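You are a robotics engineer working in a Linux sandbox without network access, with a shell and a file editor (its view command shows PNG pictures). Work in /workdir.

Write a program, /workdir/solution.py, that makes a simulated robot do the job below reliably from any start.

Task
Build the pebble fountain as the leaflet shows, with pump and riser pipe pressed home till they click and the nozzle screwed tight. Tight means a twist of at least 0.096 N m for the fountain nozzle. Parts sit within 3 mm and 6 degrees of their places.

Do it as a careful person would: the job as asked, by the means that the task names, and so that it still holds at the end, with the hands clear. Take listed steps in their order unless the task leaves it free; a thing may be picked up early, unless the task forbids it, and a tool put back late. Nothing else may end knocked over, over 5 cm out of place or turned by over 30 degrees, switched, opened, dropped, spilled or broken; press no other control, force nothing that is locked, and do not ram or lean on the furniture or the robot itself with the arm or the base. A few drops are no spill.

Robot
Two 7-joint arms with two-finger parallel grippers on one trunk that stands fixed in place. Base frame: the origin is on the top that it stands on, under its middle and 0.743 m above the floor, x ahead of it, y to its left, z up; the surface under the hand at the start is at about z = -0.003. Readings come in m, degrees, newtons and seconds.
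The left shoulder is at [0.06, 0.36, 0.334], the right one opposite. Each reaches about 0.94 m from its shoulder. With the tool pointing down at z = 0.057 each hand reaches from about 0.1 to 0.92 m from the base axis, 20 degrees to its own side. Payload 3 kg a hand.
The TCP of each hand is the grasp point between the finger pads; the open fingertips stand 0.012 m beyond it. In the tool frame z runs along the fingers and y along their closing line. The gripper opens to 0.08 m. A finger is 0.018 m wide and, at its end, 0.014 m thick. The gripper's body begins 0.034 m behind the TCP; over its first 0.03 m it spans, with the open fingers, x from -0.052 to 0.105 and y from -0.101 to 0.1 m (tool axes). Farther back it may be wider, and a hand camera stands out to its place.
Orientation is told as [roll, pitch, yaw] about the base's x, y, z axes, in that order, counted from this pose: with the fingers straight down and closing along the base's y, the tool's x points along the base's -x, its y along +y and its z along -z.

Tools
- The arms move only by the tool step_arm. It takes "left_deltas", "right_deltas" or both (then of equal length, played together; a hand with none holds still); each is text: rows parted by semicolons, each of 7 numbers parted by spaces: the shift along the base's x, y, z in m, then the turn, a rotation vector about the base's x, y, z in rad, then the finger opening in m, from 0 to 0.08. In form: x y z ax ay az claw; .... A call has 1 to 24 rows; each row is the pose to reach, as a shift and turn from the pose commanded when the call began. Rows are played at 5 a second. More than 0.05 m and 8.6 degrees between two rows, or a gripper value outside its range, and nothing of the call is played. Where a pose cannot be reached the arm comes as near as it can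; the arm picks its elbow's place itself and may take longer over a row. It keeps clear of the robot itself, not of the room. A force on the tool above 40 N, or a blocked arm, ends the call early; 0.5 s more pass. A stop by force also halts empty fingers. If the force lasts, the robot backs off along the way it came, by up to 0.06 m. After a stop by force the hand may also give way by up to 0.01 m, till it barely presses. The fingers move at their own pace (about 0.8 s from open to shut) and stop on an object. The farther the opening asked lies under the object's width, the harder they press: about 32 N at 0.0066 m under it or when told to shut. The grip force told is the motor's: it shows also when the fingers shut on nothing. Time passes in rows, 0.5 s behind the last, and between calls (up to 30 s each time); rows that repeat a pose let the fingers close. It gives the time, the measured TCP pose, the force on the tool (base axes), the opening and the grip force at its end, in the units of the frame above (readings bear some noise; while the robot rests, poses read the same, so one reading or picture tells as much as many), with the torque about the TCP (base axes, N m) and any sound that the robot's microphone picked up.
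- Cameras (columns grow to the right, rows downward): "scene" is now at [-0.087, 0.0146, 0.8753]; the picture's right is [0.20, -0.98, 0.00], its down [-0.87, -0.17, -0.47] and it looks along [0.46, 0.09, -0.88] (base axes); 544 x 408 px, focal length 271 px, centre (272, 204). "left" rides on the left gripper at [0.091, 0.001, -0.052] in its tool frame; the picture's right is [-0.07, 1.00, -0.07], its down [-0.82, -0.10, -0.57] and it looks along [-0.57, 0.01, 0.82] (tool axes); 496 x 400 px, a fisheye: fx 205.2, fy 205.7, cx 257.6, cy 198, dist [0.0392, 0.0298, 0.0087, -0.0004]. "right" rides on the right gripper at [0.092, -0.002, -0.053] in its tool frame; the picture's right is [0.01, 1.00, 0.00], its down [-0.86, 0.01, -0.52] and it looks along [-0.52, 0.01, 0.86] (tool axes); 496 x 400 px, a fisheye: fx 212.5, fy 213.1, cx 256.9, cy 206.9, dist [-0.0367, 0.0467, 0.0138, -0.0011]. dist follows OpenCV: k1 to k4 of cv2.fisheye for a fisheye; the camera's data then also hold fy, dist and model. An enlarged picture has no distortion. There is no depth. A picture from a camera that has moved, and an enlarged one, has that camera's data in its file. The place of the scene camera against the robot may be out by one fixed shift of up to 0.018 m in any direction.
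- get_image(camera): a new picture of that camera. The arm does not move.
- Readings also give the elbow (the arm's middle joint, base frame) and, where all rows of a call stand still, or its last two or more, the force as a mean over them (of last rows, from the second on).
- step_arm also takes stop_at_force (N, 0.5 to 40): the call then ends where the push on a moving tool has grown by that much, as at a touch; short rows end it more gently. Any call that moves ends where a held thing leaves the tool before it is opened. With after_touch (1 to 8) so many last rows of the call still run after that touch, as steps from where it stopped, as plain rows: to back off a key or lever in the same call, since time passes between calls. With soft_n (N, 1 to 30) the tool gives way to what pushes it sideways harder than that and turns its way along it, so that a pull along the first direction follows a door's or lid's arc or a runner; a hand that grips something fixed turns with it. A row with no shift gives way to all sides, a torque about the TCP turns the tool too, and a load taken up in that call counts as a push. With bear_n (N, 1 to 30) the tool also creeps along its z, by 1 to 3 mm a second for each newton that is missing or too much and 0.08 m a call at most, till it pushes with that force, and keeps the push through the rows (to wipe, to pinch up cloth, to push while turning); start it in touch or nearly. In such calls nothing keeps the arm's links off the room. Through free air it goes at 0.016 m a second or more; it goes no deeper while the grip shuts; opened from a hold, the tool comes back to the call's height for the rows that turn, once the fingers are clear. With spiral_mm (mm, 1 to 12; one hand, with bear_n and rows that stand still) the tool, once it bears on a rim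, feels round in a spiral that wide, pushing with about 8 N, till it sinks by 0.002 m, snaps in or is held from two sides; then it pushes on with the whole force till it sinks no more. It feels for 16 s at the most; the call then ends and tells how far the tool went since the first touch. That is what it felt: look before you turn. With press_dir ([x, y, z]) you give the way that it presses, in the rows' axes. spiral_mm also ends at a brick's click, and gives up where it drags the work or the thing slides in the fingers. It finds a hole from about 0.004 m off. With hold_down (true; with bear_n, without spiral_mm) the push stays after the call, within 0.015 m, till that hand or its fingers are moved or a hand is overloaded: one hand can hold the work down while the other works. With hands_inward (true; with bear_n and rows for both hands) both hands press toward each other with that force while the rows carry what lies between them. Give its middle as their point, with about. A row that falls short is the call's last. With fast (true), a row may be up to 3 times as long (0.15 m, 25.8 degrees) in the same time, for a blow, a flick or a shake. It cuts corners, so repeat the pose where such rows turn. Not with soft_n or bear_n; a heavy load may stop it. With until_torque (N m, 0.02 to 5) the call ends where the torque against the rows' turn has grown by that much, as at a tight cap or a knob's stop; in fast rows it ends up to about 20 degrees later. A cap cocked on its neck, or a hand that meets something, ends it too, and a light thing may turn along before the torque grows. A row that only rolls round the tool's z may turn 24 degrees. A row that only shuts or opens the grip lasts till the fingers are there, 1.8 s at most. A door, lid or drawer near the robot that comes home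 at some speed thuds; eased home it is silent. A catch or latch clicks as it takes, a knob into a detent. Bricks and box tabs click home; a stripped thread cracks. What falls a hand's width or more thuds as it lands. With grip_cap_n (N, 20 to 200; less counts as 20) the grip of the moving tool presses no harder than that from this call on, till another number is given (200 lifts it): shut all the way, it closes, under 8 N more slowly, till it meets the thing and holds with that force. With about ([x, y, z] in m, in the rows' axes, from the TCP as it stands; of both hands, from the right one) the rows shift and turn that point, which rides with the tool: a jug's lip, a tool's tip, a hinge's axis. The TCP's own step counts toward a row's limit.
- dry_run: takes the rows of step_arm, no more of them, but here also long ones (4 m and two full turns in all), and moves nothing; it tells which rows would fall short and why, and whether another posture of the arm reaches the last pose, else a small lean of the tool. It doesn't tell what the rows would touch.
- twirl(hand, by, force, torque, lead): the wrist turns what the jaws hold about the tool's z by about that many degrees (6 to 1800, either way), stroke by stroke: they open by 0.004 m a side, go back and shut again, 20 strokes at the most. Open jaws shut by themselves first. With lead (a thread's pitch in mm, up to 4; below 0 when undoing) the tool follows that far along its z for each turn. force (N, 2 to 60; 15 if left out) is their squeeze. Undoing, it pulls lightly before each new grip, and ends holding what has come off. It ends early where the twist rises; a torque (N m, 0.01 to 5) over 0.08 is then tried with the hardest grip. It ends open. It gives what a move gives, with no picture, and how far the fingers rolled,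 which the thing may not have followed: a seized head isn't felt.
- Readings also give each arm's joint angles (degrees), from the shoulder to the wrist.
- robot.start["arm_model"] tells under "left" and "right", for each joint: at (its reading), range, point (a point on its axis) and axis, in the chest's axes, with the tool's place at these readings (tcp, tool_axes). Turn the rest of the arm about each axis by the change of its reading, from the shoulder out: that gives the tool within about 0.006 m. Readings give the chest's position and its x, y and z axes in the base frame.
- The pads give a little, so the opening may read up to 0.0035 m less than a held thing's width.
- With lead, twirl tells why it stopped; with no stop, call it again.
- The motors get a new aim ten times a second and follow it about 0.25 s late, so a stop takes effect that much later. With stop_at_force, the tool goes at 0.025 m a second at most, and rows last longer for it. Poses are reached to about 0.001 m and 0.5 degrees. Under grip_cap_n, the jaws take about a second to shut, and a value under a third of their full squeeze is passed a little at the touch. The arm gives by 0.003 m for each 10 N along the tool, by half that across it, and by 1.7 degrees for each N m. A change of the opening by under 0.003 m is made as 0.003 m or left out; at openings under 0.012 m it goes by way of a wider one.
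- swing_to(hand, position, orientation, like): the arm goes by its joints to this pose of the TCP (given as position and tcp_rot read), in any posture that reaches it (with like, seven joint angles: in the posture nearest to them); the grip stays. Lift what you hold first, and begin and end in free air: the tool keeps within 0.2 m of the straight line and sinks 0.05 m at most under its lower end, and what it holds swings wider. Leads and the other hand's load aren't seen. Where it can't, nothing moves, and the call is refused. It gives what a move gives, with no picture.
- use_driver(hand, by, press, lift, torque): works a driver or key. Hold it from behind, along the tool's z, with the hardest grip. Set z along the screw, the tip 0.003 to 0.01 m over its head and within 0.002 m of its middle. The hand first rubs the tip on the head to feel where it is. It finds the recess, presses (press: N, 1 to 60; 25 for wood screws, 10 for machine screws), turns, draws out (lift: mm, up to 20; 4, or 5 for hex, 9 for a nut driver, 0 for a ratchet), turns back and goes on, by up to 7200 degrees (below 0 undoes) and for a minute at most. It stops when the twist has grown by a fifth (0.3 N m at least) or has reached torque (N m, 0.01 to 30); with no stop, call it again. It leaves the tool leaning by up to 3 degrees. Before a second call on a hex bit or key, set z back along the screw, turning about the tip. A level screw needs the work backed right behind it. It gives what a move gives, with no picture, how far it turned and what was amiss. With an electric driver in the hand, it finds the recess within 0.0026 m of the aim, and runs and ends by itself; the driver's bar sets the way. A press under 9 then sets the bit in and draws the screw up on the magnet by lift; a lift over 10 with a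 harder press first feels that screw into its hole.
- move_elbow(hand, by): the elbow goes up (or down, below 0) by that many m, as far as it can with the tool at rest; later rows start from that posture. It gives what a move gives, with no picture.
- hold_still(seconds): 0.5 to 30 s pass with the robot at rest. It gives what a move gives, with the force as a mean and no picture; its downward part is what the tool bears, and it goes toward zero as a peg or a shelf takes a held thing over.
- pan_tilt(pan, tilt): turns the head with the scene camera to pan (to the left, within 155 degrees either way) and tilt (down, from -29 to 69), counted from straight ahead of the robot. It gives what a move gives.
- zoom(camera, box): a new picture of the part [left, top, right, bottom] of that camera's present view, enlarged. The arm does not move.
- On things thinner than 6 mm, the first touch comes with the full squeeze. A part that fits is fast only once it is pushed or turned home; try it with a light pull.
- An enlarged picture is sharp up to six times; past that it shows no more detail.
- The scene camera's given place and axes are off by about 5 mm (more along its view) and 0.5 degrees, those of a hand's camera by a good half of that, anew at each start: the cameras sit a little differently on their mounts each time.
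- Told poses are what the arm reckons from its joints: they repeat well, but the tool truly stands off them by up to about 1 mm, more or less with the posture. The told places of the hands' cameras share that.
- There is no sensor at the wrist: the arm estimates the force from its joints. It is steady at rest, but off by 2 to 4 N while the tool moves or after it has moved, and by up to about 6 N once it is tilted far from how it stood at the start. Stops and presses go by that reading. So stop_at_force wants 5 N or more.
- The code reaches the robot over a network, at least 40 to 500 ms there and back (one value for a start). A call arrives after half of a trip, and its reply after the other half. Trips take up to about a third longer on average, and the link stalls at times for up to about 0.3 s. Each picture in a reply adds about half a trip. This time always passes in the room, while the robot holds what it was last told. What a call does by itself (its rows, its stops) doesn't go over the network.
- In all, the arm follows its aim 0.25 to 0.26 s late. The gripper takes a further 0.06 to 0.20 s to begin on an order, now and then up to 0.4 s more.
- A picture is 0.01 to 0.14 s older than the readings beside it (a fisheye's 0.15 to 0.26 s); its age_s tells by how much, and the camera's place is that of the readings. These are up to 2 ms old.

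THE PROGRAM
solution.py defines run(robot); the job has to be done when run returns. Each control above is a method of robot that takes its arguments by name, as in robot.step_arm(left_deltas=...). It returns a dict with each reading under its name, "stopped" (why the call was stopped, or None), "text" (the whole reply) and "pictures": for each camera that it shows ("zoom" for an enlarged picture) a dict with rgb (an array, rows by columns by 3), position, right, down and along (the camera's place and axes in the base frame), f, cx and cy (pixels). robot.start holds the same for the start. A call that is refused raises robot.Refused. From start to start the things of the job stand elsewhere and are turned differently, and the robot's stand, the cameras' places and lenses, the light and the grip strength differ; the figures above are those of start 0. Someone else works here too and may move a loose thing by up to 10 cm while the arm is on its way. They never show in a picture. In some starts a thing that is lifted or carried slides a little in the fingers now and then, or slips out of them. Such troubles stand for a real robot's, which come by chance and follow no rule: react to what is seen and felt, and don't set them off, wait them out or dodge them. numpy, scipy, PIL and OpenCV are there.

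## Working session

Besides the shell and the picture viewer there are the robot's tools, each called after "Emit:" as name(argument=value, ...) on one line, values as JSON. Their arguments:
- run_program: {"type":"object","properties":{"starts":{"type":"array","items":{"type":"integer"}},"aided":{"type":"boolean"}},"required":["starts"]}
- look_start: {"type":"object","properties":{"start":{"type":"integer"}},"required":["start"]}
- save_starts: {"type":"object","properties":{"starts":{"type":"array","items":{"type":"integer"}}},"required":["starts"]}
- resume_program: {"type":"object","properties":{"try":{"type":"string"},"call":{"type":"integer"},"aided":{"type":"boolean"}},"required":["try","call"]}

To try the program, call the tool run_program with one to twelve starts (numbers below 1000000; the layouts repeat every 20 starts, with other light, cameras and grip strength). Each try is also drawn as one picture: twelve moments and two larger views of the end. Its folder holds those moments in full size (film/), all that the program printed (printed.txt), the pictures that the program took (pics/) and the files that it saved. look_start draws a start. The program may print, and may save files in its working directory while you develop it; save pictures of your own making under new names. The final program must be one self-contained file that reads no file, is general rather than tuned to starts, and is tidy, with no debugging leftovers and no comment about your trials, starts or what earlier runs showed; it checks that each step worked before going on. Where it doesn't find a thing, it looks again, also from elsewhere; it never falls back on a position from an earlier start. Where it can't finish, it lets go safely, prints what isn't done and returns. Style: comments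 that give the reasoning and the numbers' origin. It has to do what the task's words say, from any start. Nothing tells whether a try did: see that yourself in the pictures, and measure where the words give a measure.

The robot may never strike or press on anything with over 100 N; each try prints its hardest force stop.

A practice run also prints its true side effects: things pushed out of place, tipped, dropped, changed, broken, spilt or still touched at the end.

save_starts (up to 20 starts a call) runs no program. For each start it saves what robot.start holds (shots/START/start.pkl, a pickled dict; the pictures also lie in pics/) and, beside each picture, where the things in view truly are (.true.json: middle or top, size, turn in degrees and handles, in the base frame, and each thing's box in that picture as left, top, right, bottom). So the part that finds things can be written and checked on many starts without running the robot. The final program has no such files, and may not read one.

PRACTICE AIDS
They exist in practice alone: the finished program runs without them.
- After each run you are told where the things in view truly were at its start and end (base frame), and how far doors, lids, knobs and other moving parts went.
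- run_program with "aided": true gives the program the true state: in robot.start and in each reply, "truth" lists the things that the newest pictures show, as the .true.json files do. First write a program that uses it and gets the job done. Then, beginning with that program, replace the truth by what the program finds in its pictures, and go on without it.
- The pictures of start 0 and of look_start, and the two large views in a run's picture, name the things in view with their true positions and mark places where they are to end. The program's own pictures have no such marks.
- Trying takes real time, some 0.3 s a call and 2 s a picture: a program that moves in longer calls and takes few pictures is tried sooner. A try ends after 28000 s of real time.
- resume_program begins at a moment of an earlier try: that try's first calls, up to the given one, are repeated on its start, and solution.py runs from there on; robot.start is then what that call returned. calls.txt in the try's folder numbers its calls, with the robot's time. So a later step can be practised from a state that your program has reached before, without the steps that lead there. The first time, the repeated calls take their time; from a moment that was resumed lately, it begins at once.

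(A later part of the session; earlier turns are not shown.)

```bash
cd /workdir && cat src/55_world.py src/60_plan.py | head -c 29500
```

```text
# ---------------------------------------------------------------- what is where

# Qualities of sightings. Chance matches reach about 0.3, so anything under SURE needs a close look.
LEAST_QUALITY, SURE, CLOSE_UP = 0.15, 0.35, 1.0
TALLEST = 0.32  # m: the leaflets stand higher than anything else on the table


def best_of(things):
    return max(things, key=lambda thing: thing.quality, default=None)


def distinct(sightings):
    """The best sighting of each thing, best first."""
    kept = []
    for thing in sorted(sightings, key=lambda thing: -thing.quality):
        if thing.quality > LEAST_QUALITY and not any(thing.overlaps(other) for other in kept):
            kept.append(thing)
    return kept


def share_out(sightings, kinds):
    """Give each entry of `kinds` the thing that, over all pictures, looks most like it."""
    groups = [[other for other in sightings if other.overlaps(thing)] for thing in distinct(sightings)]
    likeness = np.zeros((len(groups), len(kinds)))
    for row, group in zip(likeness, groups):
        row[:] = [sum(thing.quality**2 for thing in group if thing.kind.whole is kind) for kind in kinds]
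        row *= best_of(group).quality**2 / row.max()
    return [best_of(thing for thing in groups[i] if thing.kind.whole is kinds[j])
            for i, j in zip(*optimize.linear_sum_assignment(-likeness)) if likeness[i, j] > LEAST_QUALITY**2]


def board_top(board):
    return apply(board.T, rectangle(*BOARD.solids[0].max(0)) * board.scale / 1000)


def wood_tints(board, picture):
    """The tints at those of some spots on the board that the picture shows."""
    top = board_top(board)
    spots = np.linspace(np.linspace(top[0], top[1], 20), np.linspace(top[3], top[2], 20), 10).reshape(-1, 3)
    return picture.sample(picture.project(spots)[None], picture.tints)[0][picture.shows(spots)]


def searches_on(board, pictures):
    """Searches for what stands on the board."""
    top = board_top(board)
    for picture in pictures:
        wood = wood_tints(board, picture)
        if len(wood) > 20:
            bare = picture.bare | picture.silhouette([top]) & against(picture.tints, np.median(wood, 0), WOOD_SPREAD)[1]
            # The board's own narrow sides are ground, too.
            bare = cv2.morphologyEx(np.uint8(bare), cv2.MORPH_CLOSE, disc(2.5 * pixels_per_mm(picture, board.place)))
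            yield Search(picture, bare > 0, top[0, 2], top)


def lowest_view(picture, cells, clear, size):
    """For each cell, the least height at which the picture looks past it at `clear` pixels."""
    # Half a cell is taken off, so that thin rods cannot slip between the cells.
    clear = cv2.erode(np.uint8(clear), disc(5 * size)) > 0
    heights = np.full(len(cells), TALLEST, np.float32)
    for level in np.arange(0, TALLEST, COARSE):
        cut = np.flatnonzero(heights > level)
        cut = cut[picture.marked(cells[cut] + level * UP, clear)]
        heights[cut[picture.shows(cells[cut] + level * UP, picture.robot)]] = level
    return heights


class World:
    """What the program knows of the table, the cameras and the state of the build."""

    def __init__(self):
        self.mounts = {camera: np.eye(4) for camera in HANDS + ("scene",)}
        self.basin = self.board = self.clutter = self.bare = None
        self.loose, self.leaflets = [], []
        self.mistaken = []  # sightings that a close look did not bear out
        self.hemmed_in = []  # places of parts that seem out of reach, where more views may clear the map
        self.fallen = set()  # the kinds that may lie on their side
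        self.done = self.checked = 0  # how many parts have been put in, and how many steps are finished

    @property
    def table(self):
        return self.basin.place[2] if self.basin else 0.0  # the robot stands on the table's level

    @property
    def scale(self):
        return self.basin.scale

    def seated(self, step):
        """The part of a step where it belongs."""
        kind, x, z, yaw = step
        return Thing(kind, self.basin.T @ upright(np.array([x, 0, z]) * self.scale / 1000, yaw), self.scale)

    def built(self):
        return [self.seated(step) for step in STEPS[:self.done]]

    def fitted(self, kind):
        return next(thing for thing in self.built() if thing.kind is kind)

    def take_back(self):
        """The last part is not in after all."""
        self.done -= 1
        self.fallen.add(STEPS[self.done][0])

    def things(self):
        return [thing for thing in (self.basin, self.board, *self.built(), *self.loose) if thing]

    def spot_basin(self, pictures, scales):
        """The best sighting of the basin, the same way round as before.

        At first its x axis is taken to the robot's right, as the leaflet shows it to a reader."""
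        seen = best_of(thing for picture in pictures
                       for thing in Search(picture, picture.bare, self.table).sightings(BASIN, scales))
        if seen is None or seen.quality < LEAST_QUALITY:
            raise Trouble("the basin is not to be seen")
        before = yaw_of(self.basin.T) if self.basin else -90
        return seen.at(upright(seen.place, before + wrap(yaw_of(seen.T) - before, 180)))

    def reconcile(self, hand, fits):
        """Set the aim of a hand's camera so that its views of the basin agree; returns the basin as they show it."""
        mount = self.mounts[hand]

        def unpack(x):
            return Thing(BASIN, upright(x[:3] / 1000, x[3]), x[4]), nudged(mount, np.r_[0, 0, 0, x[5:], 0])

        def misses(x):
            """In units of what an arm is out by from one posture to the next: 1 mm and a quarter of a degree."""
            basin, aimed = unpack(x)
            for fit in fits:
                carrier, eye = fit.pictures[0].carrier, fit.pictures[0].eye
                seen = pose(eye + (fit.T[:3, 3] - eye) * basin.scale / fit.scale, fit.T[:3, :3])
                miss = inverse(basin.T) @ carrier @ aimed @ inverse(carrier @ mount) @ seen
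                yield from np.r_[1000 * miss[:3, 3], 4 * np.degrees(rotvec(miss[:3, :3]))]

        guess = np.r_[1000 * fits[0].T[:3, 3], yaw_of(fits[0].T), 1, 0, 0]
        best = optimize.least_squares(lambda x: list(misses(x)), guess)
        print('  in cal', best.x, '%.3f' % best.x[4], 1000 * mount[:3, 3], '%.1f' % abs(best.fun).max(), file=LOG)  #DEV
        if len(fits) < 3 or min(fit.support for fit in fits) < 0.6 or abs(best.fun).max() > 4:
            raise Trouble("the views of the basin do not agree")
        basin, self.mounts[hand] = unpack(best.x)
        return basin

    def line_up_scene(self, pictures):
        """Correct the scene camera's place by the basin, which the hands have measured."""
        whole = pictures[0]
        seen = self.spot_basin([whole], self.scale * np.array([0.97, 1, 1.03]))
        eye = self.basin.place + (whole.eye - seen.place) * self.scale / seen.scale
        for picture in pictures:
            picture.remount(pose(apply(inverse(whole.carrier), eye)))
        Fit(BASIN.shape + BAYS, pictures, self.basin.T, self.scale, doubt(mount=(10, 0.3, 0.3)))
        self.mounts["scene"] = whole.mount

    def take_stock(self, pictures):
        """Find everything anew in the pictures of a survey, of which the first is the head's."""
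        wholes = [picture for picture in pictures if picture.whole]
        seen = self.spot_basin(wholes, [self.scale])
        if seen.quality > SURE and not np.allclose(seen.T, self.basin.T, atol=[0.03] * 3 + [0.006]):
            self.basin.T = Fit(BASIN.shape, pictures, seen.T, self.scale, doubt(across=5, yaw=2), 5).T
        for picture in pictures:
            picture.screens += [B for thing in [self.basin] + self.built() for B in thing.boxes()]
        self.find_leaflets(pictures)
        self.find_parts(pictures)
        self.map_clutter(wholes)

    def find_board(self, searches, pictures):
        """Other kits have such boards as well; ours is the one with the pipe on it."""
        found = []
        for board in distinct(thing for search in searches for thing in search.sightings(BOARD, [self.scale]))[:3]:
            board.T = best_fit(BOARD, pictures, [board.T], self.scale, doubt(5, yaw=3), 6).T
            pipes = [pipe.quality for search in searches_on(board, pictures)
                     for pipe in search.sightings(PIPE, [self.scale])]
            board.quality += 2 * max(pipes, default=0) + bool(self.board and self.board.overlaps(board))
            found.append(board)
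        if not found:
            raise Trouble("the board that holds the pipe is not to be seen")
        self.board = best_of(found)

    def find_leaflets(self, pictures):
        self.leaflets = []
        for T, scale in islice(Search(pictures[0], pictures[0].bare, self.table).leaflets(), 2):
            fit = Fit(LEAFLET.shape, pictures, T, scale, doubt(across=10, yaw=3, size=3), 10)
            in_view = pictures[0].shows(model_edges(LEAFLET.shape, fit.T, fit.scale, pictures[0])[0]).mean()
            self.debug = getattr(self, 'debug', []) + [round(fit.support * in_view, 2)]  #DEV
            if fit.support * in_view > (0.65 if self.leaflets else 0.45):  # a second one is mostly hidden
                self.leaflets.append(Thing(LEAFLET, fit.T, fit.scale))

    def find_parts(self, pictures):
        """Find a loose part for each step that is still to do, as far as the pictures show them."""
        kinds = [step[0] for step in STEPS[self.done:]]
        on_mat = [Search(picture, picture.bare, self.table) for picture in pictures]
        close = [picture for picture in pictures if not picture.whole]
        self.find_board(on_mat, close)
        on_board = list(searches_on(self.board, close))
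        found = []
        sides = [side for kind in kinds if kind in self.fallen for side in kind.sides]
        for kind in dict.fromkeys(kinds + sides):
            ruled_out = [self.basin] + [thing for thing in self.mistaken if thing.kind.whole is kind.whole]
            for search in on_mat + on_board:
                if kind is DECK or not search.picture.whole:
                    found += [thing for thing in search.sightings(kind, [self.scale])
                              if thing.overlaps(self.board) == (search in on_board)
                              and not any(map(thing.overlaps, ruled_out))]
        self.all = found  #DEV
        self.loose = share_out(found, kinds)

    def map_clutter(self, pictures):
        """Whatever is not known counts as tall, until a picture shows ground or a known thing behind it."""
        cells = map_cells(COARSE, self.table).reshape(-1, 3)
        known = [solid for thing in self.things() if thing.quality > SURE for solid in thing.solids()]
        wood = self.board and np.median(np.concatenate([wood_tints(self.board, p) for p in pictures]), 0)
        over_mat, over_wood = [], []
        for picture in pictures:
            size = pixels_per_mm(picture, picture.eye * [1, 1, 0])
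            clear = picture.bare | picture.silhouette(known, 2 + 9 * size)
            over_mat.append(lowest_view(picture, cells, clear, size))
            if self.board:
                lightness = cv2.morphologyEx(picture.tints[..., 2], cv2.MORPH_GRADIENT, disc(1))
                flat = (np.linalg.norm((picture.tints - wood) / WOOD_SPREAD, axis=2) < 1) & (lightness < 0.15)
                flat = cv2.dilate(cv2.erode(np.uint8(flat), disc(8 * size)), disc(2 + 12 * size)) > 0
                over_wood.append(lowest_view(picture, cells, clear | flat, size))
        heights = np.min(over_mat, 0)
        if over_wood:  # plain wood in two pictures is a board, with at most some small parts on it
            heights = np.minimum(heights, np.maximum(np.sort(over_wood, 0)[1], 0.02))
        bare = np.any([picture.marked(cells, picture.bare) & picture.shows(cells) for picture in pictures], 0)
        self.clutter, self.bare = (x.reshape(map_cells(COARSE, 0).shape[:2]) for x in (heights, bare))

    def surroundings(self):
        """Heights above the table on the coarse map: the clutter, and the wall along the mat's far edge."""
        cells = map_cells(COARSE, 0)[..., :2]
        patches = ndimage.label(ndimage.binary_opening(self.bare, iterations=2))[0]
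        near = patches[(patches > 0) & (abs(cells[..., 0] - 0.25) < 0.2)]
        mat = cv2.approxPolyDP(cv2.convexHull(np.float32(cells[np.isin(patches, near)])), COARSE, True)[:, 0]
        normals = (np.roll(mat, -1, 0) - mat)[:, ::-1] * [1, -1]
        ahead = unit(normals[np.argmax(normals[:, 0])])
        axes = np.array([ahead, ahead[::-1] * [-1, 1]]).T
        beyond, before = cells @ axes - (mat @ axes).max(0), (mat @ axes).min(0) - cells @ axes
        heights = self.clutter.copy()
        # Nothing stands on the table's rim, in the gap beside it or on the robot's side of it.
        heights[(before[..., 0] > -0.03) | (abs(before[..., 1] - 0.02) < 0.06)] = 0
        for x, y, radius in ROBOT_FEET:
            heights[np.linalg.norm(cells - [x, y], axis=2) < radius] = 0
        for leaflet in self.leaflets:  # their shape is known better than the map has it
            local = apply(inverse(leaflet.T), map_cells(COARSE, 0))
            heights[(local[..., 0] > -0.03) & (abs(local[..., 1]) < 0.03 + LEAFLET_FACE[0, 1] * leaflet.scale / 1000)] = 0
        heights[beyond[..., 0] > -0.01] = 9
        return heights


# ---------------------------------------------------------------- planning

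PARKED = np.array([-35.0, -35, 0, 130, 0, 85, 0])  # folded up and swung outward, for either arm
AT_EASE = np.array([0.0, 20, 0, 120, 0, 60, -45])
HOVER = 0.09    # m above its work from where a hand takes its first look
PLAY = 0.004    # m between a part and each open finger
KEEP_OFF, SQUEEZE = 0.033, 0.017  # m: the robot stops so far from its own body, or up to so much nearer
MOST_FALL = 0.012  # m that a part may be let fall on the mat, if the hand can go no lower
NO_LOAD = np.zeros((0, 4))
YAWS = np.arange(0, 360, 15)

# Where a hand works: the tool's pose, the height above it at which swings end, and the postures up there.
Station = namedtuple("Station", "arm tool rise postures strain")
# Taking a part at a station and bringing it to a goal, which is its seat if the move is direct.
Move = namedtuple("Move", "cost part take goal direct")


@lru_cache(maxsize=None)
def hand_skin(opening_mm):
    """Points on the hand, and the room (m) to be left under each: only the fingers feel a touch."""
    palm, pads = skin(PALM, 0.008), skin(fingers(opening_mm / 1000), 0.005)
    return np.r_[palm, pads], np.r_[np.full(len(palm), 0.003), np.zeros(len(pads))]


def look_up(heights, step, points):
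    cell = np.clip(np.rint((points[..., :2] - MAP_FROM) / step), 0, np.array(heights.shape) - 1).astype(int)
    return heights[cell[..., 0], cell[..., 1]]


def stamp(heights, cloud, margin):
    hull = cv2.convexHull(np.float32(cloud[:, :2]))
    grown = (hull + circle(margin, 0, 12)[:, :2] - MAP_FROM).reshape(-1, 2)
    corners = cv2.convexHull(np.int32(16 * grown[:, ::-1] / FINE))
    cv2.fillConvexPoly(heights, corners, cloud[:, 2].max() + 0.0005, shift=4)


def load_balls(part, tool):
    """Spheres round a held part, in the tool's frame."""
    points = apply(inverse(tool), skin(part.boxes(), 0.02))
    return balls(list(0.025 * np.unique(np.rint(points / 0.025), axis=0)), 0.02)


def tips_height(tool):
    return apply(tool, rectangle(FINGER_HALF_WIDTH, 0, FINGER_TIP))[:, 2].min()


def width_across(part, tool):
    """How wide the part is where the fingers close on it."""
    cloud = np.concatenate([solid for solid in part.solids() if solid[:, 2].max() > tips_height(tool)]) - tool[:3, 3]
    contour = along_loop(cloud[cv2.convexHull(np.float32(1000 * cloud[:, :2]), returnPoints=False)[:, 0]], 100, UP)[0]
    closing = tool[:3, 1]
    return np.ptp(contour[abs(contour @ np.cross(closing, UP)) < FINGER_HALF_WIDTH + 0.002] @ closing)


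def opening_for(part, tool):
    return max(0.028, width_across(part, tool) + 2 * PLAY)


def grip_on(part, yaw, lean):
    """The tool's pose with the fingers' lowest edge at the part's grip height, beside its middle."""
    a = np.radians(abs(lean))
    height = part.kind.grip * part.scale / 1000 + FINGER_TIP * np.cos(a) + FINGER_HALF_WIDTH * np.sin(a)
    # 3 mm toward the wrist at full lean: that centres the pads' lowest corners, and the pipe passes the palm.
    return part.T @ upright([0, 0, 0], yaw) @ pose([0.003 * lean / 45, 0, height], tool_axes(0, lean))


def equivalents(thing):
    """All poses in which a part looks as it does in this one."""
    return [thing.T @ upright([0, 0, 0], yaw) for yaw in YAWS if yaw % (thing.kind.period or 1) == 0]


class Planner:
    """Plans against a map of heights, so a hand that is clear at its work is clear all the way up."""

    def __init__(self, world, arms, leave_out=None, berth=0.01):
        self.world, self.arms = world, arms
        self.floors, self.known = {}, {}
        ratio = round(COARSE / FINE)
        rough = world.surroundings()
        rough = np.maximum(rough, cv2.dilate(rough * (rough > 0.05), disc(berth / COARSE)))
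        self.heights = np.float32(world.table + look_up(rough, COARSE, map_cells(FINE, 0)))
        if world.basin:
            stamp(self.heights, world.basin.solids()[0], 0.002)
            for hollow in HOLLOWS:
                stamp(self.heights, apply(world.basin.T, hollow * world.scale / 1000), 0)
        # Loose things have only been seen from afar, to about 5 mm.
        solids = [(solid[:, 2].max(), solid, margin)
                  for things, margin in ((world.built(), 0.0015), ([world.board] + world.loose, 0.004))
                  for thing in things if thing not in (None, leave_out) for solid in thing.solids()]
        for leaflet, share in product(world.leaflets, np.linspace(0, 1, 60)):  # a ramp, with its prop behind
            back, half, top = LEAFLET_FACE[3] * leaflet.scale / 1000
            stair = apply(leaflet.T, rectangle(back, half, share * top, (1 + share) * back))
            solids.append((stair[0, 2], stair, 0.004 + 0.008 * share))
        tops = np.full_like(self.heights, world.table)
        for _, solid, margin in sorted(solids, key=first):
            stamp(tops, solid, margin)
        self.heights = np.maximum(self.heights, tops)
        self.coarse = cv2.dilate(self.heights, np.ones((ratio, ratio), np.uint8))[::ratio, ::ratio]

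    def lift_needed(self, tool, opening):
        """How far the hand has to stay above this pose."""
        key = round(1000 * opening), tuple(np.round(tool, 4).ravel())
            points, room = hand_skin(key[0])
            points = apply(tool, points)
            self.known[key] = max(0.0, np.max(look_up(self.heights, FINE, points) + room - points[:, 2]))

    def passes(self, part):
        """Whether a carried part is 8 mm above all that is under it."""
        points = skin(part.boxes(), 0.008)
        return np.all(points[:, 2] > look_up(self.heights, FINE, points) + 0.008)

    def sunk(self, spheres):
        """How far each sphere of each posture would have to rise to keep about 15 mm off all on the map."""
        depths = -spheres[..., 2]
        sizes = np.rint((spheres[:1, :, 3].ravel() + 0.015) / COARSE).astype(int)
        for size in set(sizes):
            if size not in self.floors:
                steps = np.arange(-size, size + 1)
                bowl = COARSE * np.sqrt(np.maximum(size**2 - steps**2 - steps[:, None]**2, 0))
                self.floors[size] = ndimage.grey_dilation(self.coarse, footprint=disc(size), structure=bowl)
            depths[:, sizes == size] += look_up(self.floors[size], COARSE, spheres[:, sizes == size])
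        return depths

    def aloft(self, spheres):
        return np.all(self.sunk(spheres) < 0, 1)

    def margins(self, arm, q, load=None):
        """For each posture: whether it keeps off the room, and what it has to spare to its joints' ends and the robot.

        Without `load`, the hand may be down at its work."""
        T, upper, fore = arm_balls(arm.kinematics, q)
        hand = hand_balls(T, NO_LOAD if load is None else load)
        links = np.concatenate([upper, fore], 1)
        pairs = ((links, arm.neighbour), (hand, arm.neighbour), (hand, arm.stand), (hand, upper), (fore, arm.stand),
                 (fore[:, 5:], upper[:, :2]))
        # The robot goes right up to the post, whose spheres are generous at its foot, where only the hand comes.
        gaps = [gap(*pair) for pair in pairs] + [gap(links, POST_BALLS) + 0.006, gap(hand, POST_BALLS) + 0.026]
        spare = np.c_[(arm.kinematics.slack(q) - 4) / 100, np.column_stack(gaps) - KEEP_OFF]
        return self.aloft(links) & (load is None or self.aloft(hand)), spare

    def rise_needed(self, tool, least, load):
        """How far straight up the hand has to go before it may swing."""
        spheres = hand_balls(tool[None], load, 0.01)
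        over_all = self.world.table + TALLEST + spheres[..., 3] - spheres[..., 2]  # no height helps with the wall
        return max(least, np.minimum(self.sunk(spheres), over_all).max() + 0.005)

    def station(self, arm, tool, least=HOVER, load=NO_LOAD):
        """The postures from which this arm can go straight down to a pose; None if there are none."""
        key = arm, round(least, 3), len(load) > 0, tuple(np.round(tool, 3).ravel())
            kinematics, rise = arm.kinematics, self.rise_needed(tool, least, load)
            q = kinematics.postures(tool)
            strain = np.zeros(len(q))
            for lift, carrying in ((0, None), (rise / 2, None), (rise / 2, load)):
                q = np.nan_to_num(kinematics.follow(q, lift * UP), nan=999)
                clear, spare = self.margins(arm, q, carrying)
                squeezed = -spare.min(1, initial=0) / SQUEEZE
                clear &= squeezed < 1
                q = q[clear]
                strain = np.maximum(strain[clear], kinematics.strain(q, AT_EASE) + 10 * squeezed[clear])
            strain += np.minimum(abs(q - arm.q).max(1) / 40, 1) + abs(q - arm.q).sum(1) / 1000
            strain += 8 * sum(np.allclose(tool[:2], T[:2], atol=[0.3] * 3 + [0.03]) for T in arm.failures)
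            self.known[key] = Station(arm, tool, rise, q[np.argsort(strain)[:8]], strain.min()) if len(q) else None

    def can_sidestep(self, arm, tool, offset):
        """Whether the hand, which is straight above `tool`, can carry its part from there sideways."""
        down = arm.kinematics.follow(arm.q, (tool - arm.tool)[:3, 3])
        q = np.nan_to_num(np.r_[down, arm.kinematics.follow(np.nan_to_num(down), offset)], nan=999)
        clear, spare = self.margins(arm, q)
        return clear[1] and np.all(spare[1] >= np.minimum(spare[0], 0)) and all(
            self.lift_needed(shifted(T, -0.01 * UP), arm.width) == 0 and self.passes(arm.part(T))
            for T in (shifted(tool, share * offset) for share in (1, 0.67, 0.33)))

    def passable(self, arm, path, load):
        """Whether straight lines in joint space through some postures are clear, and nowhere tighter than their ends."""
        legs = [np.linspace(a, b, 2 + int(abs(b - a).max() / 2)) for a, b in zip(path, path[1:])]
        clear, spare = self.margins(arm, np.concatenate(legs), load)
        # An arm that already stands too near something in the room gets 10 degrees to come clear.
        clear[:6] |= not clear[0]
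        return clear.all() and np.all(spare > spare[[0, -1]].min(0, initial=0.003) - 0.003)

    def ways(self, arm, goals, load, rng, direct):
        """Paths to try: straight, then over the top, then along two trees that grow from both ends."""
        def moved(q, by):
            there = arm.kinematics.follow(q, by)[0]
            return there if np.isfinite(there).all() else q

        for goal, by in product(goals[:4 * direct], (0, 0.1, 0.2, 0.3)):
            yield [arm.q, moved(arm.q, by * UP), moved(goal, by * UP), goal]
        trees = [[arm.q]], [[goal] for goal in goals]
        for k in range(600):
            tree, other = trees[k % 2], trees[1 - k % 2]
            branch = tree[rng.integers(len(tree))]
            if rng.random() < 0.5:
                q = moved(branch[-1], rng.normal([0.03, 0, 0.05], 0.07))
            else:
                q = branch[-1] + rng.random() * (PARKED + rng.normal(0, 40, 7) - branch[-1])
            clear, spare = self.margins(arm, q, load)
            if clear[0] and spare.min() > 0 and self.passable(arm, [branch[-1], q], load):
                tree.append(branch + [q])
                nearest = min(other, key=lambda branch: np.linalg.norm(branch[-1] - q))
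                yield (tree[-1] + nearest[::-1])[::-1 if k % 2 else 1]

    def route(self, arm, goals, load, rng, direct):
        """Postures to pass from the present one to one of the goals."""
        for path in self.ways(arm, goals, load, rng, direct):
            if self.passable(arm, path, load):
                for skip in range(len(path) - 2, 0, -1):
                    if direct and self.passable(arm, [path[skip - 1], path[skip + 1]], load):
                        del path[skip]
                return path[1:]
        raise Trouble(f"the {arm.hand} arm finds no clear way")

    def grips(self, part, lean, skew, step):
        """Ways to take the part, each with its opening and its drawback; up to `skew` degrees off square."""
        for yaw in np.arange(0, 360, step):
            askew, grip = abs(wrap(yaw, part.kind.whole.grip_period)), grip_on(part.whole, yaw, lean)
            # On a part that lies on its side, only some of them come from above with the fingers level.
            if askew <= skew and abs(grip[2, 1]) < 0.06 and grip[2, 2] < -0.6:
                opening = opening_for(part, grip)
                higher = self.lift_needed(grip, opening)
                if opening <= WIDEST and higher <= np.ptp(part.solids()[0][:, 2]) / 4:
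                    yield shifted(grip, higher * UP), opening, askew / 10 + 200 * higher

    def delivery(self, arm, tool, opening, load, most_drop=0.0, clearance=0.0):
        """The station for letting go of a part, as near above this pose as the hand fits."""
        drop = self.lift_needed(tool, opening)
        if drop > most_drop + 0.0005:
            return None
        station = self.station(arm, shifted(tool, drop * UP), clearance - drop + 0.05, load)
        return station and station._replace(strain=station.strain + 50 * drop)

    def transfer(self, part, goals, leans, skew=0, step=15, **limits):
        """The easiest way for one hand to bring a part to one of some poses."""
        best = None
        for rank, lean in enumerate(leans):
            if best and best.cost < 6 + rank:  # easy enough: the later leans are second choices
                break
            for grip, opening, drawback in self.grips(part, lean, skew, step):
                load = load_balls(part, grip)
                for arm in self.arms:
                    take = self.station(arm, grip, self.rise_needed(grip, HOVER, load))
                    for goal in goals if take else ():
                        leave = self.delivery(arm, goal @ inverse(part.whole.T) @ grip, opening, load, **limits)
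                        if leave and (not best or take.strain + leave.strain + drawback + rank < best.cost):
                            best = Move(take.strain + leave.strain + drawback + rank, part, take, goal, True)
        return best

    def free_spots(self, part):
        """Places on the bare mat where a part can be put down, the roomiest and handiest first."""
        cells = map_cells(COARSE, self.world.table)
        bare = self.coarse < self.world.table + 0.001
        for x, y, radius in ROBOT_FEET:
            bare &= np.linalg.norm(cells[..., :2] - [x, y], axis=2) > radius
        room = COARSE * ndimage.distance_transform_edt(bare & self.world.bare)
        merit = np.minimum(room, 0.12) - 0.1 * np.linalg.norm(cells[..., :2] - [0.4, 0], axis=2)
        merit[room < part.kind.radius / 1000 + 0.005] = -np.inf
        while np.isfinite(merit.max()):
            spot = cells.reshape(-1, 3)[merit.argmax()]
            yield spot
            merit[np.linalg.norm(cells - spot, axis=2) < 0.05] = -np.inf

    def limits(self, seat):
        """How far the part may drop into its seat, and from how high above it has to come."""
        entry = max(thing.top for thing in [self.world.basin] + self.world.built() if thing.overlaps(seat))
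        return dict(most_drop=seat.kind.drop / 1000, clearance=entry - seat.place[2])

    def fitting(self, part, seat):
        """A move that brings the part straight to its seat."""
        return self.transfer(part, equivalents(seat), part.kind.leans, **self.limits(seat))

    def staging(self, part, seat):
        """A move that lays the part where, and as, a hand can take it to its seat."""
        kind = part.kind.whole
        skew = 90 if kind.period == 360 else 0  # a pebble has no flat sides that would turn it square
        leans, drop = ((0, 10, -10, 20, -20, 30, -30, 45), 0) if kind is part.kind else (part.kind.leans, MOST_FALL)
        for step, spot in product((15, 5), islice(self.free_spots(part), 6)):
            for yaw in (0, 90, 45, -45, -90, 135, -135, 180)[:8 * kind.period // 360 or 1]:
                staged = Thing(kind, upright(spot, yaw_of(seat.T) + yaw), part.scale)
                later = self.fitting(s
```

```bash
cd /workdir && cat src/55_world.py src/60_plan.py | tail -c +29500; cat src/70_arm.py src/40_parts.py
```

```text
staged, seat)
                move = later and self.transfer(part, equivalents(staged), leans, skew, step, most_drop=drop)
                if move:
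                    return move._replace(cost=move.cost + later.cost, direct=False)
        return None


# ---------------------------------------------------------------- moving and looking

TOUCH = 6       # N: the least push that the arms tell from their own noise
EMPTY = 0.004   # m: fingers that are shut further than this hold nothing
CREEP = 0.0015  # m a row; a stop comes 0.25 s late, which at this pace adds only some 6 N


class Arm:
    """One arm. Its moves count from the measured pose, so each makes up for what the last one fell short."""

    def __init__(self, rig, hand):
        self.rig, self.hand = rig, hand
        self.kinematics = Kinematics(rig.readings, hand)
        self.stand = stand_balls(self.kinematics.shoulder)
        self.neighbour = None           # spheres round the other arm, which is parked
        self.opening = WIDEST
        self.lens = Picture(rig.readings["pictures"][hand], self.tool @ SIGHT)
        self.held = None                # the part in the fingers, in the tool's frame
        self.failures = []              # poses at which something went wrong

    def reading(self, name):
        return self.rig.readings[f"{self.hand}_{name}"]

    @property
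    def tool(self):
        turned = Rotation.from_euler("xyz", self.reading("tcp_rot"), degrees=True).as_matrix()
        return pose(self.reading("position"), turned @ FINGERS_DOWN)

    @property
    def q(self):
        return np.array(self.reading("joint angles"))

    @property
    def width(self):
        return self.reading("gripper_width")

    @property
    def load(self):
        return load_balls(self.held, np.eye(4)) if self.held else NO_LOAD

    def part(self, tool):
        return self.held.at(tool @ self.held.T)

    def boxes(self):
        _, upper, fore = arm_balls(self.kinematics, self.q)
        return cubes(np.r_[upper[0], fore[0], self.stand]) + self.hand_boxes(self.tool)

    def hand_boxes(self, tool):
        return [tool @ B for B in PALM + fingers(self.width)]

    def view_from(self, tool):
        """What the hand's camera would have in view from a pose."""
        view = copy(self.lens)
        view.carrier, view.screens = tool @ SIGHT, self.hand_boxes(tool)
        view.remount(self.rig.world.mounts[self.hand])
        return view

    def picture(self, around=None, screens=()):
        """A new picture, enlarged to the points `around` if there are any."""
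        box = None if around is None else self.view_from(self.tool).frame(around)
        return self.rig.picture(self.hand, box, self.tool @ SIGHT, screens)

    def do(self, control, **arguments):
        stopped = self.rig.do(control, **arguments)
        if self.held and self.width < EMPTY:
            kind, self.held = self.held.kind, None
            self.rig.world.fallen.add(kind)
            raise Trouble(f"the {kind.name} slipped out of the fingers")
        return stopped

    def play(self, poses, **how):
        """Go through some poses, one a row; tells whether the hand got to the last."""
        start = self.tool
        rows = [[*(T - start)[:3, 3], *rotvec(T[:3, :3] @ start[:3, :3].T), self.opening] for T in poses]
        text = "; ".join(" ".join(f"{value:.5f}" for value in row) for row in rows)
        stopped = self.do("step_arm", **{self.hand + "_deltas": text}, **how)
        return not stopped and np.linalg.norm((poses[-1] - self.tool)[:3, 3]) < 0.005

    def follow(self, poses, **how):
        return all(self.play(poses[k:k + 24], **how) for k in range(0, len(poses), 24))

    def glide(self, T, step=0.025, rest=0, **how):
        """Go straight to a pose at `step` m a row, then stay for `rest` rows."""
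        start = self.tool
        shift, twist = (T - start)[:3, 3], rotvec(T[:3, :3] @ start[:3, :3].T)
        count = 1 + int(max(np.linalg.norm(shift) / step, np.linalg.norm(twist) / 0.1))
        poses = [pose(start[:3, 3] + share * shift, from_rotvec(share * twist) @ start[:3, :3])
                 for share in np.arange(1, count + 1) / count] + [T] * rest
        return self.follow(poses, **how)

    def move(self, T, **how):
        """A glide through free air. It ends at rest, since pictures are a quarter of a second old."""
        if not self.glide(T, rest=3, **how) and (self.rig.readings["stopped"] or not self.glide(T, rest=3, **how)):
            self.failures.append(T)
            raise Trouble(f"the {self.hand} hand fell short: {self.rig.readings['stopped'] or 'out of reach'}")

    def rise(self, by):
        self.move(shifted(self.tool, by * UP), step=0.01)

    def above(self, T):
        return (self.tool - T)[2, 3]

    def jaws(self, opening):
        self.opening = opening
        self.play([self.tool] * 6)

    def push(self, force):
        """Press straight down with that force, then ease off.

        The arm gives by 0.4 mm a newton. Aiming no deeper keeps the palm off a part that slides in the fingers."""
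        self.glide(shifted(self.tool, -(0.002 + 0.0004 * force) * UP), 0.0007, stop_at_force=force)
        for _ in range(8):
            if self.reading("contact_force")[2] > TOUCH:
                self.play([shifted(self.tool, 0.002 * UP)])

    def swing(self, a, b):
        """Go from one posture to another, in legs short enough that the tool's path stays nearly straight."""
        path = self.kinematics.forward(np.linspace(a, b, 15))[0]
        places, T = path[:, :3, 3], path[-1]
        bulge = np.linalg.norm(places - np.linspace(places[0], places[-1], 15), axis=1).max()
        if bulge < 0.12 and places[[0, -1], 2].min() - places[:, 2].min() < 0.03 and self.swing_to(T, b):
            return
        if abs(b - a).max() < 20:  # the robot refuses to swing close to its own body, but it will glide there
            self.move(T)
        else:
            self.swing(a, (a + b) / 2)
            self.swing((a + b) / 2, b)

    def swing_to(self, T, like):
        """Tells whether the robot agreed."""
        angles = Rotation.from_matrix(T[:3, :3] @ FINGERS_DOWN).as_euler("xyz", degrees=True)
        try:
            stopped = self.do("swing_to", hand=self.hand, position=T[:3, 3].tolist(), orientation=angles.tolist(),
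                              like=like.tolist())
        except Refusal:
            return False
        if stopped or abs(self.q - like).max() > 25:
            raise Trouble(f"the {self.hand} arm did not swing as planned: {stopped}")
        return True

    def withdraw(self, planner, least=0.0):
        """Rise straight up until the hand is free to swing."""
        rise = planner.rise_needed(self.tool, least, self.load)
        if rise > 0.007:
            self.glide(shifted(self.tool, rise * UP))

    def travel(self, planner, goals):
        """Swing to one of some postures. If that fails, start higher up and go another way."""
        held = self.held
        for attempt in range(5):
            self.withdraw(planner, 0.08 * (attempt > 0 and self.tool[2, 3] < 0.4))
            try:
                for q in planner.route(self, goals, self.load, self.rig.random, direct=attempt < 2):
                    self.swing(self.q, q)
                return
            except Trouble:
                if attempt == 4 or held is not self.held:
                    raise

    def park(self, planner):
        if abs(self.q - PARKED).max() > 10:
            self.travel(planner, [PARKED])

    def visit(self, planner, station):
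        """Come to rest above a station, with the other arm out of the way."""
        for other in self.rig.arms:
            if other is not self:
                other.park(planner)
        held = self.held
        try:
            self.travel(planner, station.postures)
        except Trouble:
            if held is self.held:
                self.failures.append(station.tool)
            raise
        self.move(shifted(station.tool, station.rise * UP))


class Rig:
    """The robot, with its latest readings."""

    def __init__(self, robot, world):
        self.robot, self.world, self.readings = robot, world, robot.start
        self.random = np.random.default_rng(0)
        self.clicks = 0
        self.arms = [Arm(self, hand) for hand in HANDS]
        for arm, other in (self.arms, self.arms[::-1]):
            T, upper, fore = arm_balls(other.kinematics, PARKED)
            arm.neighbour = np.r_[other.stand, upper[0], fore[0], hand_balls(T, NO_LOAD)[0]]

    def do(self, control, **arguments):
        """Call a control; returns why it stopped early, if it did."""
        try:
            self.readings = getattr(self.robot, control)(**arguments)
        except self.robot.Refused as refusal:
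            raise Refusal(f"{control} was refused: {refusal}") from None
        self.clicks += any(word in str(self.readings.get("heard")) for word in ("snap", "click"))
        return self.readings["stopped"]

    def picture(self, camera, box=None, carrier=None, screens=()):
        if box is None:
            data = self.robot.get_image(camera=camera)["pictures"][camera]
        else:
            data = self.robot.zoom(camera=camera, box=box)["pictures"]["zoom"]
        body = cubes(POST_BALLS[:-1]) + [B for arm in self.arms for B in arm.boxes()]
        picture = Picture(data, carrier, self.world.mounts[camera], body, box is None)
        picture.screens += [B for thing in screens for B in thing.boxes()]
        return picture


# ---------------------------------------------------------------- the kit

class Kind:
    """A sort of part, in mm, with its origin in the middle of its underside.

    solids: convex clouds, the main body first;
    rims: further edges that show from afar; details: those that show instead from close by;
    period: the turn (degrees) after which it looks the same, 0 if it is round;
    grip: the height of the fingertips on it; grip_period: the turn between ways to close them on it;
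    leans: how the hand may lean to fit it; drop: how far it may slide into its seat by itself.
    """

    def __init__(self, name, colour, solids, rims=(), details=(), period=0, grip=1.6, grip_period=1, leans=(0,),
                 drop=0):
        self.name, self.colour, self.solids = name, np.array(colour).T, solids
        self.period, self.grip, self.grip_period, self.leans, self.drop = period, grip, grip_period, leans, drop
        outlines = [outline(solids[0])] + [outline(solid, 96 // max(3, len(solids))) for solid in solids[1:]]
        self.rough, self.shape = [*outlines, *rims], [*outlines, *(details or rims)]
        self.height = max(solid[:, 2].max() for solid in solids)
        self.radius = np.hypot(*solids[0].T[:2]).max()
        self.whole, self.lie, self.sides = self, np.eye(4), []

    def can_tip(self, *turns):
        """Add the ways in which it can lie on its side after a fall, each as a sort of its own."""
        for yaw in turns:
            R = turn([0, 1, 0], 90) @ turn(UP, yaw)
            solids = sorted((solid @ R.T for solid in self.solids), key=lambda solid: -np.ptp(solid, axis=0).prod())
            shift = -np.array([solids[0][:, 0].mean(), 0, solids[0][:, 2].min()])
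            # Leans count against the part's own axis, so 90 degrees is an upright hand.
            side = Kind(self.name, self.colour.T, [solid + shift for solid in solids],
                        period=360 if len(solids) > 1 else 180, leans=(60, 75, 45, 90, -60, -75, -45))
            side.whole, side.lie = self, pose(shift, R)
            self.sides.append(side)

    def coloured(self, tints):
        return np.all((tints > self.colour[0]) & (tints < self.colour[1]), -1)


def pebble(name, colour, half_length, half_width, height, waves):
    """A blunt ellipsoid with a hole; `waves` are the 3rd and 4th harmonics (percent) of its outline."""
    a = np.arange(48) * 2 * np.pi / 48
    uneven = 1 + np.dot(waves, [np.cos(3 * a), np.sin(3 * a), np.cos(4 * a), np.sin(4 * a)]) / 100
    loop = circle(1, 0) * [half_length, half_width, 0] * uneven[:, None]
    cloud = np.concatenate([loop * (1 - v**4) ** 0.2 + UP * height * (1 + v) / 2
                            for v in np.sin(np.linspace(-1.45, 1.45, 13))])
    return Kind(name + " pebble", colour, [cloud], [rim(circle(6.45, height - 0.3))], period=360,
                grip_period=180, **THREADED)


# Colours are ranges of a part's tones (see `tones`) less the mat's, which takes out the light.
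ANY = (-9, 9)
PALE, STONE, DARK = ([(-0.35, 0.15), (-0.35, 0.2), lightness] for lightness in ((0, 9), (-0.5, 0.65), (-9, 0.1)))
BLUE, BRICK, OCHRE = [ANY, (-9, -0.25), ANY], [(-9, -0.4), ANY, ANY], [ANY, (0.2, 9), ANY]
WOOD, METAL = [(-9, -0.05), (-0.05, 9), (-0.2, 9)], [ANY, ANY, ANY]

# Leaning by 45 degrees lets the pipe pass beside the palm, up to the camera, so a part can be taken far
# down along it. The lowest pebble has 40 mm left to slide.
THREADED = dict(leans=(45, 20, 0), drop=52)

# Sizes were measured on enlarged pictures of the parts. A kit is larger or smaller than this by a
# few percent as a whole; that factor is measured on the basin.
BASIN = Kind("basin", METAL, [rounded_box(125.8, 72.7, 3.6, 62.4, 9.9, 3.9)], period=180)
BASIN_SCALES = (0.94, 0.98, 1.02, 1.06)
# The room inside it, down to the ledges at its ends and to the frames on its floor.
HOLLOWS = [rectangle(115, 62, 52.7), rectangle(105, 62, 17.8)]
WALLS = [box(x, y, (10, 62)) for s in (1, -1)
         for x, y in (((119 * s, 125 * s), (-72, 72)), ((-125, 125), (66 * s, 72 * s)))]
# The black frames on the basin's floor that take the pump and the two filters.
BAYS = [only(outline(slab(50.9, 20.7, 9.4, 17.8)), lambda x, y, z: abs(x) > 26)] + [
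    rim(rectangle(half, 17.9, z, x), 32, side)
    for half, x, top in ((21.7, 0, 15), (10.2, 37.7, 17.8), (10.2, -37.7, 17.8)) for z, side in ((9.4, -1), (top, 1))]
PEGS = ((-19.3, -24), (38.6, -24), (96.5, -24), (-67.5, 14.5), (9.6, 24), (67.5, 24))
BOARD_TOP = 9.6
BOARD = Kind("board", WOOD, [slab(120.5, 48.2, 0, 9.6)] + [lathe((5.3, 9.6), (5.3, 19)) + [x, y, 0] for x, y in PEGS],
             period=360)
LEAFLET_FACE = np.array([[0, 211.5, 0], [0, -211.5, 0], [151, -211.5, 266], [151, 211.5, 266]])
LEAFLET = Kind("leaflet", PALE, [LEAFLET_FACE])
PUMP = Kind("pump", DARK, [rounded_box(21.25, 17.4, 0, 29, 2.8, 2.8), lathe((4.3, 29), (4.3, 37.7), (3.4, 38.7))],
            period=180, grip=14, grip_period=90)
FILTER = Kind("filter", BLUE, [rounded_box(9.65, 17.4, 0, 32.9, 1.9, 1.9)], period=180, grip=16, grip_period=90)
PIPE = Kind("pipe", METAL, [lathe((7.65, 0), (7.65, 11.7)), lathe((5.85, 12), (5.85, 161.8), (4.4, 164.5)),
                            lathe((3.8, 164.5), (3.8, 172), (2.95, 173))], grip=140)
PIPE_TIP = [rim(circle(2.95, 173), 48), rim(circle(4.4, 164.5), 48, 1), outline(PIPE.solids[2], 32),
            only(outline(lathe((5.85, 140), (5.85, 161.8)), 48), lambda x, y, z: (z > 141) & (z < 161))]
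DECK = Kind("deck", DARK, [slab(117.3, 64.2, 0, 3.9), lathe((14.4, 3.9), (14.4, 19.3))], [rim(circle(6.3, 19.3))],
            period=180, grip=5.6, leans=(45,), drop=68)
RING = Kind("ring", METAL, [lathe((10.2, 0), (10.7, 0.5), (10.7, 11.1), (10.2, 11.6))],
            [rim(circle(6.5, 11.6))], [rim(circle(10.25, 11.6), 48), rim(circle(6.9, 11.6))], **THREADED)
RING.shape[0] = only(RING.shape[0], lambda x, y, z: z < 10)  # the top face outshines the chamfer round it
NOZZLE = Kind("nozzle", METAL, [lathe((11.9, 0), (12.4, 0.5), (12.4, 13.3)), lathe((8.7, 23.2), (8.7, 23.3))],
              [rim(circle(7.15, 23.3), 16)], [rim(circle(7.15, 23.3)), rim(circle(2.9, 15.8), 12)],
              grip=2, leans=(45, 20, 0))
NOZZLE_PITCH = 1.25
BESIDE_STACK = (45, 30, 15, -20)
CUP = Kind("cup", METAL, [lathe((22.3, 0), (22.3, 12.7))], [rim(circle(19.5, 12.7))],
           [rim(circle(22.3, 12.7), 32, 1), rim(circle(19.95, 12.7), 48), rim(circle(19.95, 3.1), 24, -1)],
           grip=4.6, leans=BESIDE_STACK)
# The raised ring on the deck in which a cup stands.
CUP_RING = [rim(circle(radius, z), 48, side * (z == 0)) for radius, side in ((24.4, -1), (26.55, 1)) for z in (0, 3.3)]
LIGHT = Kind("tea light", PALE, [lathe((18.35, 0), (18.35, 15.4))], [rim(circle(18.35, 15.4), 32, 1)],
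             grip=7, leans=BESIDE_STACK, drop=4)
GREY = pebble("grey", STONE, 59.6, 26.8, 17.4, (2, -2.2, 0.4, 1.3))
RED = pebble("red", BRICK, 52, 25.5, 17.4, (3.3, -0.3, -1.3, -0.3))
WHITE = pebble("white", PALE, 44.4, 23.8, 16.4, (0.4, 3.2, 0.2, 1.2))
BLACK = pebble("black", DARK, 38.1, 22.2, 16.4, (-2.7, 1.5, -0.2, 1.3))
YELLOW = pebble("yellow", OCHRE, 31.8, 20.4, 15.4, (-3, -1.2, 1, 0))
# How far (m) two parts sink into their seats, the nozzle till its thread takes; and how far aside they surely do not.
SHALLOW = {NOZZLE: (0.0031, 0.0075), CUP: (0.0033, 0.0045)}
LOOK_ALIKES = {RING: [NOZZLE], NOZZLE: [RING]}
for sort in (PUMP, FILTER, PIPE, RING, NOZZLE, LIGHT):
    sort.can_tip(*((0, 90) if sort.period else (0,)))

# The leaflet's steps in their order: the part, then its place in the basin's frame (mm along the
# basin, mm above the table) and its turn in the leaflet's view from above (degrees).
STEPS = [(PUMP, 0, 10.3, 0), (FILTER, -37.7, 10.3, 0), (FILTER, 37.7, 10.3, 0), (PIPE, 0, 39, 0),
         (DECK, 0, 52.7, 0), (GREY, 0, 72.3, 0),
         (RING, 0, 89.3, 0), (RED, 0, 100.9, 25), (RING, 0, 118.3, 0), (WHITE, 0, 129.9, -20),
         (RING, 0, 146.3, 0), (BLACK, 0, 157.9, 15), (RING, 0, 174.3, 0), (YELLOW, 0, 185.9, -10),
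         (NOZZLE, 0, 203.3, 0), (CUP, -89.5, 56.6, 0), (CUP, 89.5, 56.6, 0),
         (LIGHT, -89.5, 59.7, 0), (LIGHT, 89.5, 59.7, 0)]
```

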